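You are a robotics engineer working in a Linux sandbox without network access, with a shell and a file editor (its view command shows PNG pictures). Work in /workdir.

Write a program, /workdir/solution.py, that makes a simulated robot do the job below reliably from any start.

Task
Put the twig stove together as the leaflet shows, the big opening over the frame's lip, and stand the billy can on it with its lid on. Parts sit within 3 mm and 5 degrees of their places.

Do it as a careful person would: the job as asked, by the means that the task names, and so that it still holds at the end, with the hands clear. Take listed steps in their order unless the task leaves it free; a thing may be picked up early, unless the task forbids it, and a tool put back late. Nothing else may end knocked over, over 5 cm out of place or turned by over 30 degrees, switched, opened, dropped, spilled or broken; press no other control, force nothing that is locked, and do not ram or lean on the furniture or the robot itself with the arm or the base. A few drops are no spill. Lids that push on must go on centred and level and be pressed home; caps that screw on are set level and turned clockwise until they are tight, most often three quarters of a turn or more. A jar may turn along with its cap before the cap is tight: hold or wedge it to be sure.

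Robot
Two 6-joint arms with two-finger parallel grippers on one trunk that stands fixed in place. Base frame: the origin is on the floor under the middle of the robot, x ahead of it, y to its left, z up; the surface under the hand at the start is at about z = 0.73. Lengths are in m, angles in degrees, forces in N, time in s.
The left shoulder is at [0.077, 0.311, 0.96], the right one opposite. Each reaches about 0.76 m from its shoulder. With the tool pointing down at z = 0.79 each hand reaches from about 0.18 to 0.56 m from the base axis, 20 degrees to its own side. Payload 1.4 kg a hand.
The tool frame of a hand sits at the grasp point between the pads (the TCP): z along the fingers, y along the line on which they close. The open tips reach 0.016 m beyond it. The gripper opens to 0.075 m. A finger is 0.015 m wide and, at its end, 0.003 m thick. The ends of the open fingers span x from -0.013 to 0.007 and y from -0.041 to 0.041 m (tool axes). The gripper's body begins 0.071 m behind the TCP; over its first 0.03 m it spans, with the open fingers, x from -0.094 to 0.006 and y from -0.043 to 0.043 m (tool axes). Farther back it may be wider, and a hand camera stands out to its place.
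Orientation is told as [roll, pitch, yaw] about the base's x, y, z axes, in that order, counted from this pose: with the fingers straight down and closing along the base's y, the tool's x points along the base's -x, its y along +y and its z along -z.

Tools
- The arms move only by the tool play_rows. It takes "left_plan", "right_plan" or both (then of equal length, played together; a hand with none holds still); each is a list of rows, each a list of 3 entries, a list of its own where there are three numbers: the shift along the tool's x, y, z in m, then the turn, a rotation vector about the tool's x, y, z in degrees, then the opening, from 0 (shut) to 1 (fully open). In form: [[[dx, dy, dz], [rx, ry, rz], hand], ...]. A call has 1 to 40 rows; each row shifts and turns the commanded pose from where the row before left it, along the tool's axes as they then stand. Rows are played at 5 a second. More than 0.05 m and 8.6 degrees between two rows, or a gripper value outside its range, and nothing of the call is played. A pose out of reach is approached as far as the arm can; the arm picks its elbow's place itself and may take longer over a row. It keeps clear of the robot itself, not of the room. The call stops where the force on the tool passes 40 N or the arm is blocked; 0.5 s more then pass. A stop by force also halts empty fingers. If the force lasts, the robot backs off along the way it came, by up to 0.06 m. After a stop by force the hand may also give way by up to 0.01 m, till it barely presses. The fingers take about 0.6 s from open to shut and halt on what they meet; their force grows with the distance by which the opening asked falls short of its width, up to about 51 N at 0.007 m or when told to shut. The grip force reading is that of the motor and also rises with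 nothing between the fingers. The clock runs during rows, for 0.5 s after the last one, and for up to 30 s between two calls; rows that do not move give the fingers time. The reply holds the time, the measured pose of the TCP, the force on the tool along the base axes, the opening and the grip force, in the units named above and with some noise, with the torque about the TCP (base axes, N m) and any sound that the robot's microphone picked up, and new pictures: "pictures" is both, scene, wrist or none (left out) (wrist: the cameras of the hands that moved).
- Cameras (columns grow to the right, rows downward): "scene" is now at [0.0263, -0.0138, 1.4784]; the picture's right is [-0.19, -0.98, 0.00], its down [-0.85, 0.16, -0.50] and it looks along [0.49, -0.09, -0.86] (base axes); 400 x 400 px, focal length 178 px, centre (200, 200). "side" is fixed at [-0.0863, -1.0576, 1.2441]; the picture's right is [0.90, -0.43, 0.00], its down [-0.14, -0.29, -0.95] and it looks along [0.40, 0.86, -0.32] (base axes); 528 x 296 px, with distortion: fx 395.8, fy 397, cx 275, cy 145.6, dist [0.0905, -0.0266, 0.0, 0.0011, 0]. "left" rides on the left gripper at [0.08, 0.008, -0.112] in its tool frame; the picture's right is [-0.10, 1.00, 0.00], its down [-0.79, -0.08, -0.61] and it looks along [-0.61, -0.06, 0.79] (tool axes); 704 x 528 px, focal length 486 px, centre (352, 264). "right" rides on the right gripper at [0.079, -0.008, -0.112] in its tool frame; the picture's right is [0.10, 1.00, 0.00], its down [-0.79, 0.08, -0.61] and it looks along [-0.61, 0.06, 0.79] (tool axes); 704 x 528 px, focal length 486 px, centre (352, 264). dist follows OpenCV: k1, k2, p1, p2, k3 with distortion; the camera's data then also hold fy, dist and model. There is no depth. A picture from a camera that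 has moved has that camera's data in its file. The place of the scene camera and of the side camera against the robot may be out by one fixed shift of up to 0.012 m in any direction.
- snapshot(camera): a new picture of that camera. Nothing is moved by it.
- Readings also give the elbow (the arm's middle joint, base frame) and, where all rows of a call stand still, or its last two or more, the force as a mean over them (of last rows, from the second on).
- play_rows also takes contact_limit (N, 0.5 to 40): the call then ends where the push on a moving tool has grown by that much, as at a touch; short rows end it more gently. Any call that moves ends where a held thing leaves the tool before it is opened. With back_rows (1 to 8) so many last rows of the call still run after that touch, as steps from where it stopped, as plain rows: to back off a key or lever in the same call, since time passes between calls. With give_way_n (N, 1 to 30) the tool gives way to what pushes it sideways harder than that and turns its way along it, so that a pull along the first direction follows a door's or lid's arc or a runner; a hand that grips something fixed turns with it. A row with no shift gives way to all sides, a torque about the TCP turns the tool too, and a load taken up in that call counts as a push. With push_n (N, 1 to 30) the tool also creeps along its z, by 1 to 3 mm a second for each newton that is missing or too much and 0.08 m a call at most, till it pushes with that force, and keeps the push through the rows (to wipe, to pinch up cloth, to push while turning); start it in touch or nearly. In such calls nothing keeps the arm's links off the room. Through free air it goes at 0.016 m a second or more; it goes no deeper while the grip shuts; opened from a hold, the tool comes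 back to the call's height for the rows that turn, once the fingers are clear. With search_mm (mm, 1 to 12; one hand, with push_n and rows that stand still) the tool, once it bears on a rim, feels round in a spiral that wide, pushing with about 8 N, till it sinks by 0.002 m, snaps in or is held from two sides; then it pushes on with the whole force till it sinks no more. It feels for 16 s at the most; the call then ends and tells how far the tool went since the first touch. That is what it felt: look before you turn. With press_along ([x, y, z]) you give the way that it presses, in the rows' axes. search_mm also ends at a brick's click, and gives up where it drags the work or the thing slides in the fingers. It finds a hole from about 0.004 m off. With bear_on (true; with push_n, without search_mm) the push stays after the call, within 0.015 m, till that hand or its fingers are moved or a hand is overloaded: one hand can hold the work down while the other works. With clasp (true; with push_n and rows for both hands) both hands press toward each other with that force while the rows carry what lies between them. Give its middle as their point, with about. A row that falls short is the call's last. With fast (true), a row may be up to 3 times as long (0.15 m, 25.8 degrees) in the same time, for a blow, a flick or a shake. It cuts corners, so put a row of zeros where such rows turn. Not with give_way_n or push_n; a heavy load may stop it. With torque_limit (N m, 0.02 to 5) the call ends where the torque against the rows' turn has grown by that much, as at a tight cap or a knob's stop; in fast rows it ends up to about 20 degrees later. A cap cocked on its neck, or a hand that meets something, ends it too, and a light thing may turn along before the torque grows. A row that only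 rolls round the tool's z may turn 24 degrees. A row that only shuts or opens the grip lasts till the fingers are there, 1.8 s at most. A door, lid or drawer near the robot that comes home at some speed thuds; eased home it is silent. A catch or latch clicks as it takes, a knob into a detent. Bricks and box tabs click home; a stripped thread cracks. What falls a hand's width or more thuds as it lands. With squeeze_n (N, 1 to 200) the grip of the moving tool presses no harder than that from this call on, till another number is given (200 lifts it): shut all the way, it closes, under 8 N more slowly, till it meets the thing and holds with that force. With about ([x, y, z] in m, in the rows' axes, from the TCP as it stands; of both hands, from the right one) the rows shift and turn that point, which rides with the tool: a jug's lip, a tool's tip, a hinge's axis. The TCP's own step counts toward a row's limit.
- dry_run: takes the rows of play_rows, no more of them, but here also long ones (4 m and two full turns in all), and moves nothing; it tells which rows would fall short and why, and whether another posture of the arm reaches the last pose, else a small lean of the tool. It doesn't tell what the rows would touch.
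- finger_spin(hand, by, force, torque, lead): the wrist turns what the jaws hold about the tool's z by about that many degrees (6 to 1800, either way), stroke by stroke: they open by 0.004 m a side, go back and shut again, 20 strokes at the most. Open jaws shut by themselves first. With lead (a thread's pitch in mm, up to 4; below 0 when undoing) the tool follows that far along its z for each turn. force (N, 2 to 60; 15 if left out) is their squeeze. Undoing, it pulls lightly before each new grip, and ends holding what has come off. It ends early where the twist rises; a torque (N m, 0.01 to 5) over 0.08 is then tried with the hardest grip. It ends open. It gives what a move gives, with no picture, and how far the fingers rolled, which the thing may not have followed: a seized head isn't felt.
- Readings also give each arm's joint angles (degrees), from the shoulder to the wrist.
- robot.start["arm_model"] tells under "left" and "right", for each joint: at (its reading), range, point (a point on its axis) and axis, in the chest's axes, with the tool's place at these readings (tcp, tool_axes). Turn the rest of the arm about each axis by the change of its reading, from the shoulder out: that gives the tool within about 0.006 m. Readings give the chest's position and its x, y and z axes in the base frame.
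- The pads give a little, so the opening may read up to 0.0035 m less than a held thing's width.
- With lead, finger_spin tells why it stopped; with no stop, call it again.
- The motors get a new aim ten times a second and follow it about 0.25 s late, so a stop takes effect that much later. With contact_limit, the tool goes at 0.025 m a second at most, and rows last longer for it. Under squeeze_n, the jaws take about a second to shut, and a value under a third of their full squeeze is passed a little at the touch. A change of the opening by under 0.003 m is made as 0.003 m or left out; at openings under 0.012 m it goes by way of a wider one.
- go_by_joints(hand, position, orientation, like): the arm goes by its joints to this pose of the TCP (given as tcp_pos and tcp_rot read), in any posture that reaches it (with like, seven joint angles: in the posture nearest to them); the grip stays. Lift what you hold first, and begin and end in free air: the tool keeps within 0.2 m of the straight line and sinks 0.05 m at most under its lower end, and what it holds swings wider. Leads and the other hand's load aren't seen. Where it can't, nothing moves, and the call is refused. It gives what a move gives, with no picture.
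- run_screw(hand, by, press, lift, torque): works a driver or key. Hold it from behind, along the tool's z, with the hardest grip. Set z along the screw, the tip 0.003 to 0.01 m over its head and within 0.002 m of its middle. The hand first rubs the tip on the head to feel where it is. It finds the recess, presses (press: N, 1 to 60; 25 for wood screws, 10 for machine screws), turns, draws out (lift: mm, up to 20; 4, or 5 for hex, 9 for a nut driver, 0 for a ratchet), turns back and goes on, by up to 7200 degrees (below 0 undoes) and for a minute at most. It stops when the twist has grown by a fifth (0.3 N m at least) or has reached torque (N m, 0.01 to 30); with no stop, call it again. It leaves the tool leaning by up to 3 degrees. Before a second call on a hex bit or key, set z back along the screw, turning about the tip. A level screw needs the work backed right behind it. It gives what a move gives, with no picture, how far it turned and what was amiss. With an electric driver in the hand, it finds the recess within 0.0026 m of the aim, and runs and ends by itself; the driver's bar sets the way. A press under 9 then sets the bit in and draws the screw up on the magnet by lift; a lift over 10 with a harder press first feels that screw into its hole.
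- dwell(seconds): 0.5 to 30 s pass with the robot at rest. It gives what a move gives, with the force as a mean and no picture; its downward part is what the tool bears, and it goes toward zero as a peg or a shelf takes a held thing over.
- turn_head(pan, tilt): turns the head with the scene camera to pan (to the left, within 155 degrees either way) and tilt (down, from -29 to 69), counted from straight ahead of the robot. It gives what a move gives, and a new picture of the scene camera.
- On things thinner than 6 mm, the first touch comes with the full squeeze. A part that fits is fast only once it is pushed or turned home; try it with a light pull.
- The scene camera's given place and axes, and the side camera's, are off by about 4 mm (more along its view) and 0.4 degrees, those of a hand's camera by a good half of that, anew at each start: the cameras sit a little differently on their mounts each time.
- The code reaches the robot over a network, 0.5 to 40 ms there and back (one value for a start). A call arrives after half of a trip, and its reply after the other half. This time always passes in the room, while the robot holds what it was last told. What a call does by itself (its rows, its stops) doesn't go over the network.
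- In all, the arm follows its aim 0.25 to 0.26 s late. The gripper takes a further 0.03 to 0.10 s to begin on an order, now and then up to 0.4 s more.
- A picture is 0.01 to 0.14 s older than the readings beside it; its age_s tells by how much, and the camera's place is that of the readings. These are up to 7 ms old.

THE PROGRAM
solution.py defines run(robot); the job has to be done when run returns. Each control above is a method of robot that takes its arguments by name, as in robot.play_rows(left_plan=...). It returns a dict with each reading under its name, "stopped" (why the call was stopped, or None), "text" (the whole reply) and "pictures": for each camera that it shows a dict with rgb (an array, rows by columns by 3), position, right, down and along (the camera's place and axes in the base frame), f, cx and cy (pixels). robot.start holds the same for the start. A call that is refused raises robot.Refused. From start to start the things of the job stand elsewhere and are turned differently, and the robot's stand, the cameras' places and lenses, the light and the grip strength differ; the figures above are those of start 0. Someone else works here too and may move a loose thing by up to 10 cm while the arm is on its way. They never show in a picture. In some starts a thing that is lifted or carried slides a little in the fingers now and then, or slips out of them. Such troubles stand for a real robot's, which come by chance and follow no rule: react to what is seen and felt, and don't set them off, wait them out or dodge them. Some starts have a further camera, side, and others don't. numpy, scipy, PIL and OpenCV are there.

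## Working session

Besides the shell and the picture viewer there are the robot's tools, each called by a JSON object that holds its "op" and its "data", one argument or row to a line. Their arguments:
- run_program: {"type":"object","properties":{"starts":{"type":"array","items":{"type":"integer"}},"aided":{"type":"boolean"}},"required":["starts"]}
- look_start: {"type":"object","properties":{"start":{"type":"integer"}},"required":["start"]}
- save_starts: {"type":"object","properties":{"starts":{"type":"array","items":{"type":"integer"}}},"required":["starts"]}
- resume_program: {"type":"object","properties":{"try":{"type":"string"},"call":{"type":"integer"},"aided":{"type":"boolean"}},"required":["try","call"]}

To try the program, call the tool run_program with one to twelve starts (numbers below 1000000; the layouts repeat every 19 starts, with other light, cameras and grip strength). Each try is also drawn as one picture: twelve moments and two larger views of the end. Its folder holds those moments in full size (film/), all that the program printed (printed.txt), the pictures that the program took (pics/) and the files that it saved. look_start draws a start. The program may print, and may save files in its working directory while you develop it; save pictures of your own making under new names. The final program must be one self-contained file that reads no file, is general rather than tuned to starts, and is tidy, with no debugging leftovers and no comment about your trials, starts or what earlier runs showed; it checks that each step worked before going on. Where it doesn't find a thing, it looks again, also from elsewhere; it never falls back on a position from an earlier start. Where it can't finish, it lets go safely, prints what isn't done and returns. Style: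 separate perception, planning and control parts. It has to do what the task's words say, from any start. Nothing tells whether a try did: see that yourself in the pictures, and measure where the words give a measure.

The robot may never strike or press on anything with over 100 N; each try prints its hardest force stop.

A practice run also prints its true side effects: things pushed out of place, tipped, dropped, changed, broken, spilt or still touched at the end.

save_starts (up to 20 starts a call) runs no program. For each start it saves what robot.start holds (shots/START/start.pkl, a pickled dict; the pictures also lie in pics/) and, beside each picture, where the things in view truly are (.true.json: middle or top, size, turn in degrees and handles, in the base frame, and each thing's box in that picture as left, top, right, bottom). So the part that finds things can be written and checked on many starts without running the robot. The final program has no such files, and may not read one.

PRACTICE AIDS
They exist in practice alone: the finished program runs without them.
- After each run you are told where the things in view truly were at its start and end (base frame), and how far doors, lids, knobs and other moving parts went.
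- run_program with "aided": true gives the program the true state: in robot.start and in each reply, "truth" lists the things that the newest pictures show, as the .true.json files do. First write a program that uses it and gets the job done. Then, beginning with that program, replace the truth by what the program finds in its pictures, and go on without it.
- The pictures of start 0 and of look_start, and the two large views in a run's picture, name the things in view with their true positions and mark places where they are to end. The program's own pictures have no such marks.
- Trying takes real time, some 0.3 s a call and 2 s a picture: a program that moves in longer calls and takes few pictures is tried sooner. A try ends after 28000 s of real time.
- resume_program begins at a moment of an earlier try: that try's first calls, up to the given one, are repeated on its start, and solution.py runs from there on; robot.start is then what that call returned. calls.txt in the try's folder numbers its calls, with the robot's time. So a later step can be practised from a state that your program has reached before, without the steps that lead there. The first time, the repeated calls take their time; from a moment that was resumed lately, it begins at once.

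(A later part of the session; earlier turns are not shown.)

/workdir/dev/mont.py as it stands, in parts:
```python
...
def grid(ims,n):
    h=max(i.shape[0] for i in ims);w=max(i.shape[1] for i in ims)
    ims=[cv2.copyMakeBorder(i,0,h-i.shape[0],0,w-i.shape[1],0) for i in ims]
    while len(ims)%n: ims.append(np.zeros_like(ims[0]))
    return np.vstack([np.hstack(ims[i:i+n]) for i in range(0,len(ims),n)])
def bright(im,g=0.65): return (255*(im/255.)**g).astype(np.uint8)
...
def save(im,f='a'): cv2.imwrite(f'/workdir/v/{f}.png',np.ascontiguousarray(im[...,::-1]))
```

```bash
cd /workdir; md5sum solution.py dev/solution_v12.py; cat dev/endtab.py; cat > dev/end045.txt <<'EOF'
275|499 -4 780 -87|517 -2 761 93|466 -6 792 -87|520 -54 792 3|515 49 792 3|569 0 792 -87|494 -3 843 93|541 -3 843 -87|517 -22 892 -88|517 -1 934 -153
276|539 47 780 98|523 45 761 -82|573 51 792 -82|529 -7 792 8|514 96 792 8|470 38 792 -82|545 47 843 -82|497 42 843 -82|519 65 892 98|522 45 934 51
277|473 -21 780 -117|489 -28 761 64|443 -7 792 -117|465 -76 792 153|536 -53 792 -117|512 17 792 -27|510 -41 843 -117|467 -19 843 -117|480 -47 892 -118|490 -29 934 -70
278|433 -8 780 -84|451 -6 761 96|399 -11 792 -84|503 -2 792 -84|456 -58 792 6|445 45 792 6|427 -8 843 -84|475 -5 843 -84|453 -26 892 -84|450 -5 934 -176
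279|495 -102 780 -36|505 -87 761 144|475 -129 792 144|548 -118 792 -126|536 -46 792 144|463 -57 792 -126|492 -107 843 144|521 -68 843 -36|523 -98 892 -35|505 -86 934 -120
280|471 13 780 -75|489 18 761 105|438 5 792 -76|539 30 792 -76|476 68 792 15|502 -33 792 15|513 25 843 -75|466 11 843 -75|493 -2 892 -76|488 17 934 21
281|483 -111 780 -72|500 -107 761 -72|451 -121 792 -72|516 -155 792 -162|550 -89 792 -72|484 -56 792 18|477 -112 843 -72|523 -99 843 -72|506 -125 892 -74|500 -105 934 47
282|547 42 780 99|530 40 761 99|581 47 792 -81|537 -12 792 9|521 91 792 9|478 31 792 -81|506 37 843 -81|553 43 843 -81|526 60 892 99|528 40 934 149
283|475 -5 780 177|473 -23 761 177|477 29 792 -3|526 -25 792 -93|471 -74 792 -3|422 -20 792 -93|474 -47 843 177|476 2 843 -3|453 -21 892 177|473 -21 934 -18
285|445 -9 780 -81|463 -5 761 -81|412 -14 792 -81|472 -57 792 9|455 46 792 9|514 3 792 -81|487 -1 843 -80|440 -9 843 -80|466 -26 892 -81|464 -7 934 -132
286|516 -51 780 -25|523 -35 761 -25|502 -82 792 155|570 -56 792 -115|476 -12 792 -115|545 12 792 -25|534 -13 843 -25|513 -56 843 -25|540 -43 892 -26|521 -35 934 -153
EOF
cd dev; python endtab.py end045.txt
```

```text
3826e231312452ea31c90796f1eb68b4  solution.py
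3826e231312452ea31c90796f1eb68b4  dev/solution_v12.py
"""rows: start, then x y z yaw (mm, deg) of frame grate feed vent vent vent bar bar can lid"""
import sys,endchk
N=['stove frame','fire grate','feed plate']+['vent plate']*3+['pot bar']*2+['billy can','billy lid']
for l in open(sys.argv[1]):
    s,*rest=l.split('|');v=[list(map(float,p.split())) for p in rest];assert len(v)==10
    o=endchk.check([(n,[x/1000 for x in p[:3]],p[3]) for n,p in zip(N,v)])
    print(s,'worst %.1f mm %.0f deg |'%(max(x[1] for x in o),max(abs(x[2]) for x in o)),' '.join('%s %.1f'%x[:2] for x in o))
275 worst 1.7 mm 1 deg | grate 1.1 feed 1.0 vent 1.0 vent 0.8 vent 0.3 bar 1.6 bar 1.2 can 1.7 lid 0.9
276 worst 1.9 mm 0 deg | grate 1.9 feed 0.8 vent 0.6 vent 0.1 vent 0.8 bar 0.8 bar 0.9 can 0.7 lid 0.3
277 worst 1.5 mm 1 deg | grate 1.2 feed 1.5 vent 0.7 vent 0.7 vent 0.7 bar 1.0 bar 1.0 can 0.6 lid 0.4
278 worst 1.4 mm 0 deg | grate 0.3 feed 0.6 vent 1.4 vent 0.4 vent 0.8 bar 0.6 bar 1.4 can 0.5 lid 1.1
279 worst 1.4 mm 1 deg | grate 0.8 feed 0.5 vent 0.4 vent 0.6 vent 0.5 bar 0.5 bar 1.3 can 1.4 lid 1.2
280 worst 1.8 mm 1 deg | grate 0.7 feed 0.8 vent 1.2 vent 1.1 vent 0.5 bar 1.8 bar 0.9 can 0.4 lid 0.9
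281 worst 1.6 mm 2 deg | grate 1.6 feed 0.6 vent 0.2 vent 0.6 vent 0.1 bar 0.9 bar 1.0 can 0.3 lid 0.5
282 worst 1.6 mm 0 deg | grate 1.1 feed 0.5 vent 0.4 vent 0.5 vent 0.1 bar 1.6 bar 0.1 can 0.6 lid 1.2
283 worst 1.2 mm 0 deg | grate 1.1 feed 0.2 vent 0.7 vent 1.0 vent 0.3 bar 1.2 bar 1.2 can 1.1 lid 1.2
285 worst 1.7 mm 1 deg | grate 1.2 feed 0.7 vent 1.2 vent 0.9 vent 1.1 bar 1.5 bar 1.3 can 0.4 lid 1.7
286 worst 2.1 mm 1 deg | grate 0.7 feed 0.4 vent 1.0 vent 0.9 vent 0.7 bar 0.3 bar 0.6 can 2.1 lid 1.1
```

```bash
cd /workdir; ls runs | tail -20; ls runs/045_start284; cat runs/045_start284/printed.txt | tail -60; cat dev/ms.py
```

```text
043_start193
043_start194
043_start195
043_start196
044_start206
044_start225
044_start244
044_start263
045_start275
045_start276
045_start277
045_start278
045_start279
045_start280
045_start281
045_start282
045_start283
045_start284
045_start285
045_start286
calls.txt
film
film.png
pics
printed.txt
solution.py
Setback: the left arm was stopped (stopped in row 8 (left hand): the held thing left the tool; the commanded pose is now the measured one).
Setback: the fingers did not get round the vent plate.
Setback: the vent plate is not where it was.
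Setback: the left arm was stopped (stopped in row 6 (left hand): the held thing left the tool; the commanded pose is now the measured one).
Setback: no hand can take up what has fallen.
Setback: no hand can take up what has fallen.
Setback: no hand can take up what has fallen.
Setback: no hand can take up what has fallen.
Setback: no hand can take up what has fallen.
Setback: no hand can take up what has fallen.
Setback: no hand can take up what has fallen.
Setback: no hand can take up what has fallen.
Setback: no hand can take up what has fallen.
Setback: no hand can take up what has fallen.
Setback: no hand can take up what has fallen.
Setback: no hand can take up what has fallen.
Setback: no hand can take up what has fallen.
Setback: no hand can take up what has fallen.
Setback: no hand can take up what has fallen.
Setback: no hand can take up what has fallen.
Setback: no hand can take up what has fallen.
Setback: no hand can take up what has fallen.
Setback: no hand can take up what has fallen.
Setback: no hand can take up what has fallen.
Setback: no hand can take up what has fallen.
Setback: no hand can take up what has fallen.
Setback: no hand can take up what has fallen.
Setback: no hand can take up what has fallen.
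Setback: no hand can take up what has fallen.
Setback: no hand can take up what has fallen.
Setback: no hand can take up what has fallen.
Setback: no hand can take up what has fallen.
Setback: no hand can take up what has fallen.
Setback: no hand can take up what has fallen.
Setback: no hand can take up what has fallen.
Setback: no hand can take up what has fallen.
Setback: no hand can take up what has fallen.
Setback: no hand can take up what has fallen.
Setback: no hand can take up what has fallen.
Setback: no hand can take up what has fallen.
Setback: no hand can take up what has fallen.
Setback: no hand can take up what has fallen.
Setback: no hand can take up what has fallen.
Setback: no hand can take up what has fallen.
Setback: no hand can take up what has fallen.
Setback: no hand can take up what has fallen.
Setback: no hand can take up what has fallen.
Setback: no hand can take up what has fallen.
Setback: no hand can take up what has fallen.
Setback: no hand can take up what has fallen.
Setback: no hand can take up what has fallen.
Setback: no hand can take up what has fallen.
Not done; not in place: vent plate, feed plate, pot bar, pot bar, billy can, lid.
"""usage: ms.py RUN lo hi [scale] [cols]: montage of the saved pictures numbered lo..hi"""
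import sys,glob,os,cv2,numpy as np,mont
run,lo,hi=sys.argv[1],int(sys.argv[2]),int(sys.argv[3]);S=float(sys.argv[4]) if len(sys.argv)>4 else .35;N=int(sys.argv[5]) if len(sys.argv)>5 else 6
fs=sorted([f for f in glob.glob(f'/workdir/runs/{run}/pics/*.png') if lo<=int(os.path.basename(f).split('_')[0])<=hi and 'scene' not in f and 'side' not in f],key=lambda f:int(os.path.basename(f).split('_')[0]))
ims=[]
for f in fs:
    im=mont.bright(cv2.resize(cv2.imread(f)[...,::-1],None,fx=S,fy=S,interpolation=cv2.INTER_AREA));cv2.putText(im,os.path.basename(f)[:-4],(3,14),0,.5,(255,255,0),1);ims.append(im)
print(len(ims));mont.save(mont.grid(ims,N))
```

View /workdir/runs/045_start284/film.png

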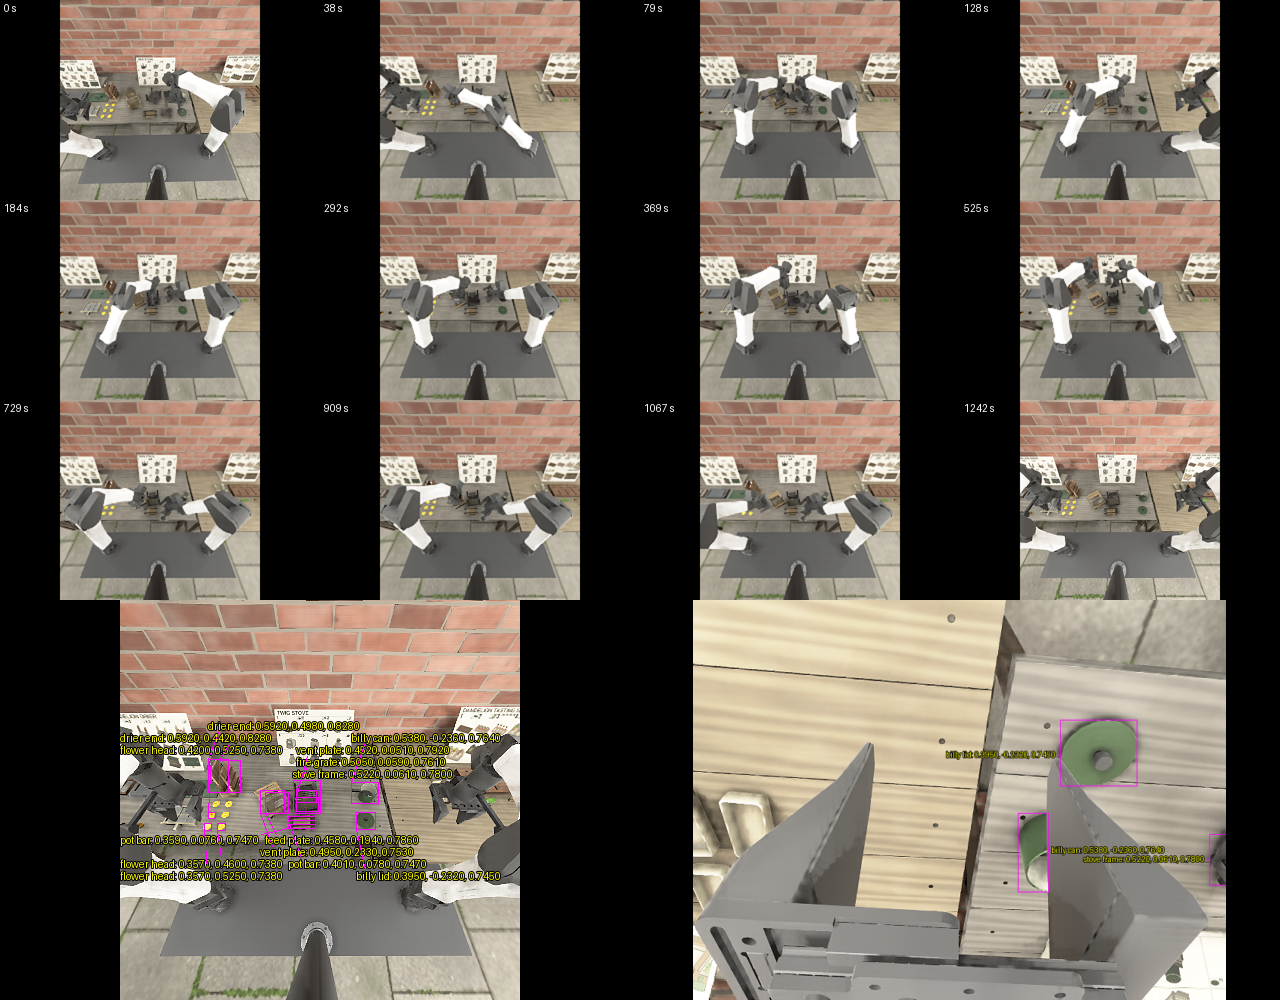

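```bash
cd /workdir; wc -l runs/045_start284/calls.txt; cut -c1-170 runs/045_start284/calls.txt | grep -n -i -E "left the tool|stopped" | head -20; ls runs/045_start284/pics | grep png | tr '\n' ' ' | cut -c1-5000; echo; ls runs/045_start284/film
```

```text
503 runs/045_start284/calls.txt
000_left.png 000_right.png 000_scene.png 000_side.png 004_scene.png 007_right.png 009_right.png 012_right.png 015_right.png 017_right.png 020_right.png 023_right.png 026_right.png 028_right.png 031_left.png 038_left.png 052_right.png 056_left.png 062_left.png 075_left.png 078_left.png 080_left.png 085_left.png 090_left.png 091_right.png 093_left.png 094_right.png 108_left.png 109_right.png 111_left.png 112_right.png 115_left.png 116_right.png 119_left.png 122_left.png 131_left.png 138_left.png 140_left.png 143_left.png 145_left.png 148_left.png 150_left.png 160_left.png 162_left.png 164_left.png 166_left.png 169_left.png 171_left.png 173_left.png 181_left.png 189_left.png 194_left.png 195_right.png 199_left.png 200_right.png 202_left.png 203_right.png 219_left.png 220_right.png 224_left.png 225_right.png 227_left.png 229_left.png 232_left.png 235_left.png 241_left.png 249_right.png 253_right.png 255_right.png 257_left.png 261_left.png 264_left.png 269_left.png 271_right.png 274_right.png 278_left.png 280_right.png 283_right.png 294_right.png 297_left.png 299_left.png 302_right.png 304_left.png 306_left.png 317_left.png 319_right.png 321_right.png 326_left.png 327_right.png 331_left.png 332_right.png 348_left.png 349_right.png 352_left.png 353_right.png 355_right.png 357_right.png 359_left.png 361_left.png 364_left.png 366_left.png 368_left.png 370_left.png 372_left.png 374_left.png 376_left.png 378_left.png 380_left.png 383_left.png 385_left.png 387_left.png 389_left.png 391_left.png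 393_left.png 395_left.png 398_left.png 400_left.png 402_left.png 404_left.png 406_left.png 408_left.png 410_left.png 412_left.png 415_left.png 417_left.png 419_left.png 421_left.png 423_left.png 425_left.png 427_left.png 429_left.png 431_left.png 433_left.png 436_left.png 438_left.png 440_left.png 442_left.png 444_left.png 446_left.png 448_left.png 450_left.png 452_left.png 454_left.png 456_left.png 459_left.png 461_left.png 463_left.png 465_left.png 467_left.png 469_left.png 471_left.png 473_left.png 476_left.png 478_left.png 480_left.png 482_left.png 484_left.png 486_left.png 488_left.png 490_left.png 492_left.png 494_left.png 497_left.png 499_left.png 501_left.png 503_left.png 505_left.png 507_left.png 509_left.png 511_left.png 514_left.png 516_left.png 518_left.png 520_left.png 522_left.png 524_left.png 526_left.png 528_left.png 530_left.png 532_left.png 534_left.png 536_left.png 539_left.png 541_left.png 543_left.png 545_left.png 547_left.png 549_left.png 551_left.png 553_left.png 555_left.png 

00_0s.png
01_38s.png
02_79s.png
03_128s.png
04_184s.png
05_292s.png
06_369s.png
07_525s.png
08_729s.png
09_909s.png
10_1067s.png
11_1242s.png
```

```bash
cd /workdir/dev; python ms.py 045_start284 219 366 0.33 7; sed -n 195,320p ../runs/045_start284/calls.txt | cut -c1-140
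```

```text
44
195 401.9 s snapshot
196 411.9 s play_rows
197 411.9 s snapshot
198 414.9 s play_rows
199 416.2 s play_rows
200 416.3 s snapshot
201 419.5 s play_rows
202 420.6 s play_rows
203 421.6 s play_rows
204 423.1 s play_rows
205 425.0 s play_rows
206 425.1 s snapshot
207 434.2 s play_rows
208 437.0 s play_rows
209 437.9 s play_rows
210 439.9 s play_rows
211 441.6 s play_rows
212 449.1 s play_rows
213 449.1 s snapshot
214 459.2 s play_rows
215 461.7 s play_rows
216 461.8 s snapshot
217 464.9 s play_rows
218 464.9 s snapshot
219 468.9 s play_rows
220 469.0 s snapshot
221 498.6 s play_rows
222 502.6 s play_rows
223 502.6 s snapshot
224 504.7 s play_rows
225 505.6 s play_rows
226 505.6 s snapshot
227 507.2 s play_rows
228 508.9 s play_rows
229 510.4 s play_rows
230 514.6 s play_rows
231 514.6 s snapshot
232 521.3 s play_rows
233 521.4 s snapshot
234 525.1 s play_rows
235 525.2 s snapshot
236 533.0 s play_rows
237 541.7 s play_rows
238 542.8 s play_rows
239 542.8 s snapshot
240 547.3 s play_rows
241 547.3 s snapshot
242 554.2 s play_rows
243 554.2 s snapshot
244 565.0 s play_rows
245 566.0 s play_rows
246 566.9 s play_rows
247 567.8 s play_rows
248 569.8 s play_rows
249 570.7 s play_rows
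250 572.2 s play_rows
251 573.2 s play_rows
252 574.7 s play_rows
253 576.7 s play_rows
254 576.7 s snapshot
255 583.5 s play_rows
256 583.5 s snapshot
257 590.9 s play_rows
258 591.0 s snapshot
259 599.3 s play_rows
260 601.6 s play_rows
261 601.6 s snapshot
262 607.4 s play_rows
263 607.5 s snapshot
264 611.5 s play_rows
265 611.5 s snapshot
266 623.0 s play_rows
267 623.7 s play_rows
268 624.6 s play_rows
269 626.6 s play_rows
270 627.5 s play_rows
271 629.0 s play_rows
272 630.0 s play_rows
273 631.5 s play_rows
274 633.4 s play_rows
275 633.5 s snapshot
276 641.3 s play_rows
277 641.3 s snapshot
278 648.7 s play_rows
279 648.7 s snapshot
280 656.5 s play_rows
281 663.4 s play_rows
282 670.8 s play_rows
283 670.9 s snapshot
284 671.9 s snapshot
285 674.6 s play_rows
286 675.5 s play_rows
287 676.5 s play_rows
288 676.5 s snapshot
289 677.8 s snapshot
290 680.2 s play_rows
291 681.1 s play_rows
292 682.0 s play_rows
293 683.0 s play_rows
294 683.9 s play_rows
295 684.9 s play_rows
296 686.0 s play_rows
297 686.9 s play_rows
298 687.9 s play_rows
299 688.8 s play_rows
300 690.4 s play_rows
301 691.7 s play_rows
302 693.2 s play_rows
303 694.6 s play_rows
304 694.6 s snapshot
305 695.9 s snapshot
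306 698.9 s play_rows
307 701.0 s play_rows
308 701.1 s snapshot
309 702.1 s snapshot
310 707.0 s play_rows
311 707.0 s snapshot
312 712.9 s play_rows
313 713.0 s snapshot
314 718.1 s play_rows
315 718.1 s snapshot
316 723.0 s play_rows
317 723.0 s snapshot
318 728.5 s play_rows
319 728.5 s snapshot
320 731.8 s play_rows
```

View /workdir/v/a.png

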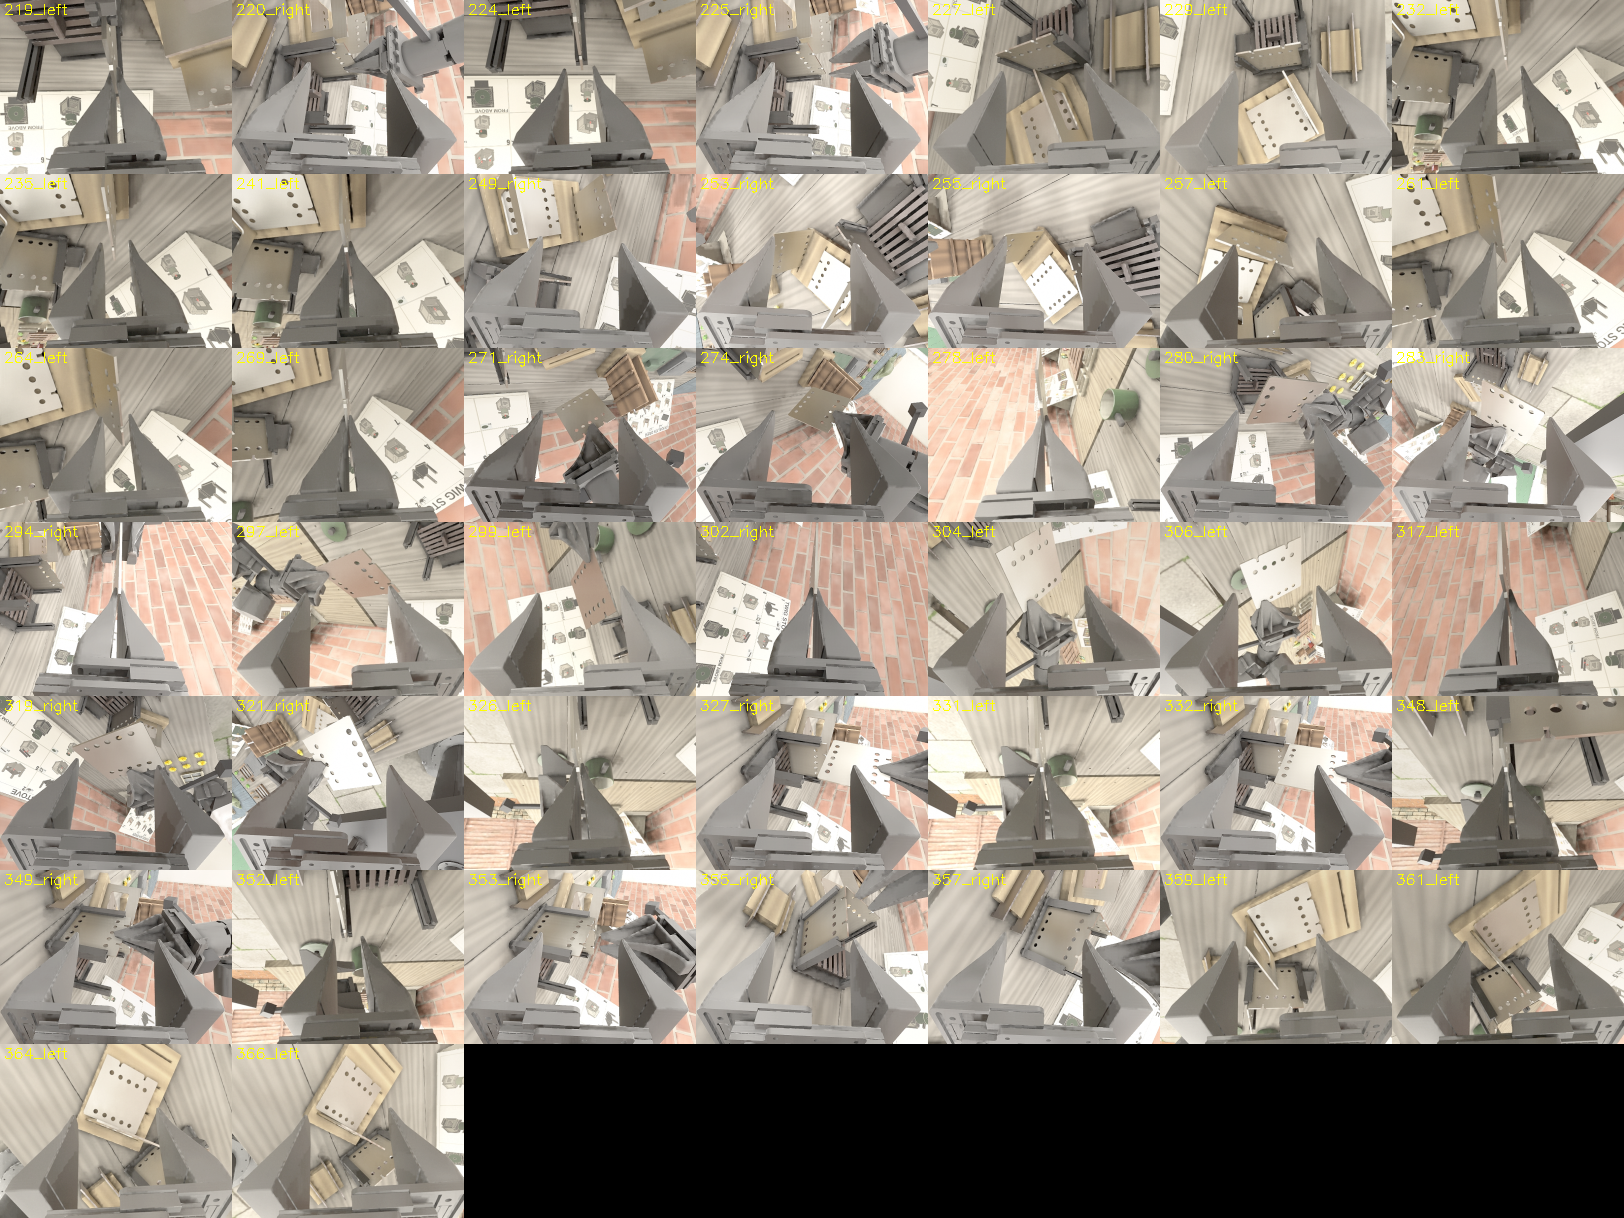

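```bash
cd /workdir/dev; python ms.py 045_start284 119 195 0.45 5
```

```text
20
```

View /workdir/v/a.png

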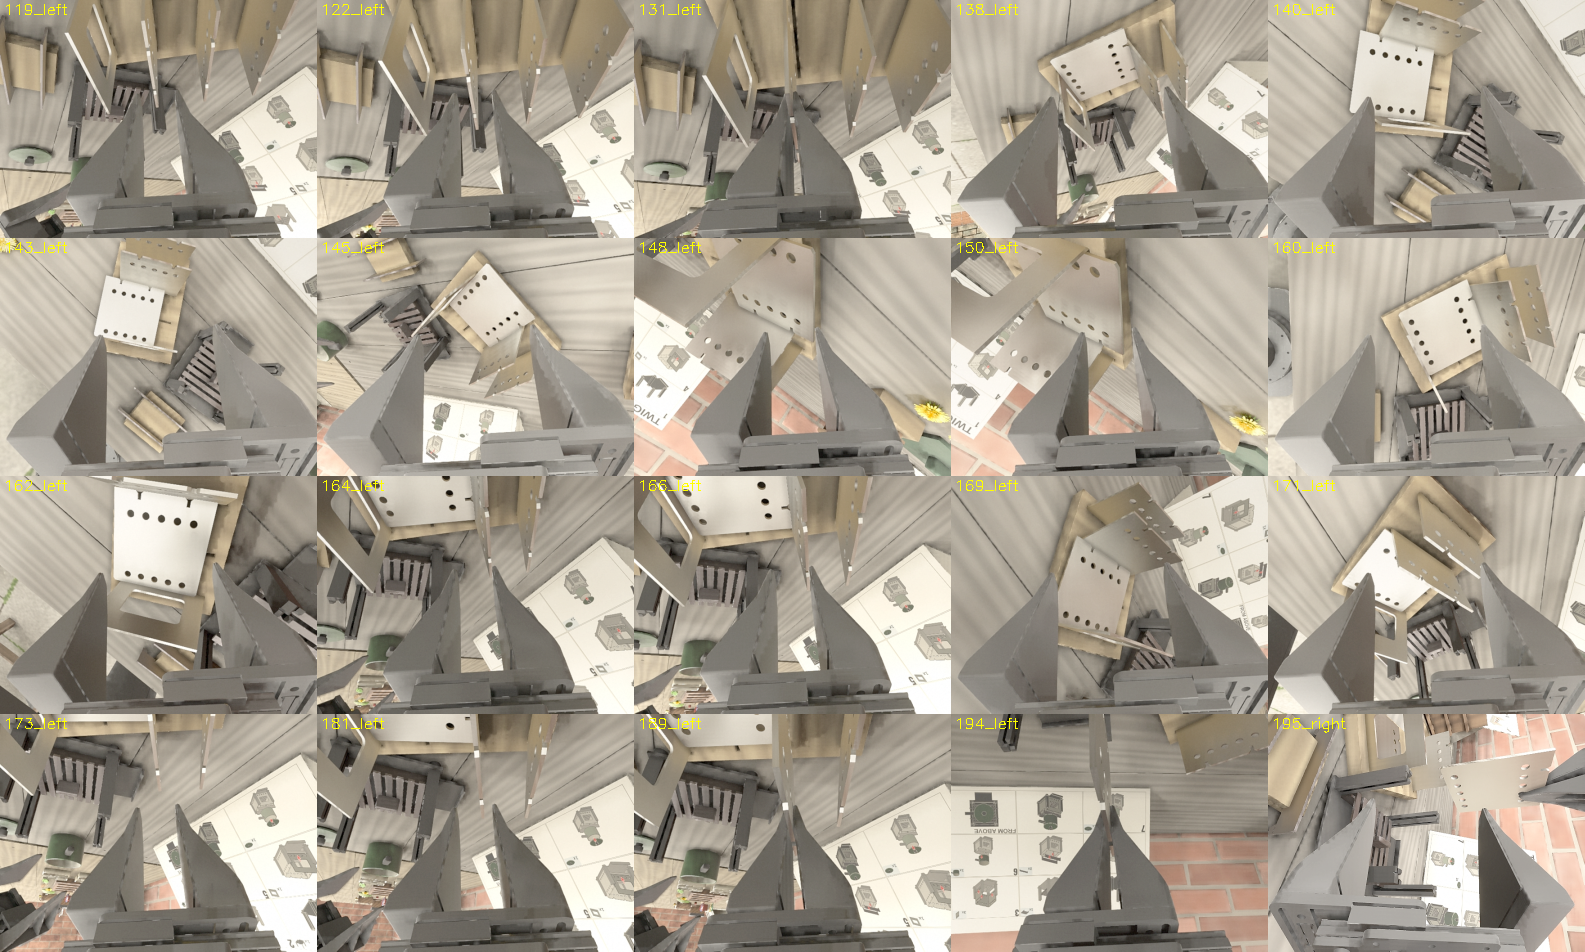

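```bash
cd /workdir/dev; cat > endpics.py <<'EOF'
import sys,glob,os,cv2,numpy as np,mont
ims=[]
for run in sys.argv[1:]:
    fs=sorted([f for f in glob.glob(f'/workdir/runs/{run}/pics/*.png') if 'scene' not in f and 'side' not in f],key=lambda f:int(os.path.basename(f).split('_')[0]))
    for f in fs[-2:]:
        im=mont.bright(cv2.resize(cv2.imread(f)[...,::-1],None,fx=.42,fy=.42,interpolation=cv2.INTER_AREA));cv2.putText(im,run[-3:]+' '+os.path.basename(f)[:-4],(3,14),0,.5,(255,255,0),1);ims.append(im)
mont.save(mont.grid(ims,6))
EOF
python endpics.py $(for s in 275 276 277 278 279 280 281 282 283 285 286; do echo 045_start$s; done); cd ..; wc -l src/*; grep -n "fallen" solution.py | head -40
```

```text
   114 src/01_geometry.py
   114 src/02_kinematics.py
   207 src/03_shapes.py
   191 src/04_vision.py
    57 src/05_survey.py
   359 src/06_world.py
   120 src/06x_fallen.py
   553 src/07_plan.py
   123 src/07x_rescue.py
   254 src/08_control.py
   757 src/09_job.py
  2849 total
749:    def fallen(self):
769:        return on_bench_spread(7, 5) if self.on_bench and not self.fallen else spread(2.5, 2.5)
1046:# Perception: a plate or a bar that has fallen, and may lie or lean in any way
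1687:            if thing.on_bench and not thing.fallen:
1719:# Planning: taking up a fallen sheet in any grip, and passing it from hand to hand
1767:    """Finds a way to get hold of a fallen sheet, and to pass it on till a hand holds it as it needs to."""
1785:        """The best way to take up a fallen sheet. Chance has a say, so that a grip that fails is not tried for ever."""
2292:    def find_fallen(self, part, places):
2293:        """Finds a plate or a bar at one of places or fallen near where it was last, from more and more views."""
2332:                self.find_fallen(thing, places)
2517:        """Takes up a fallen sheet. To pinch its edges, the fingertips go down till they meet what it lies on."""
2786:            if part.fallen and not any(other.in_hand for other in step.parts):
2790:        step = step._replace(parts=[part for part in step.parts if not part.fallen])
2793:            raise Failure('no hand can take up what has fallen')
```

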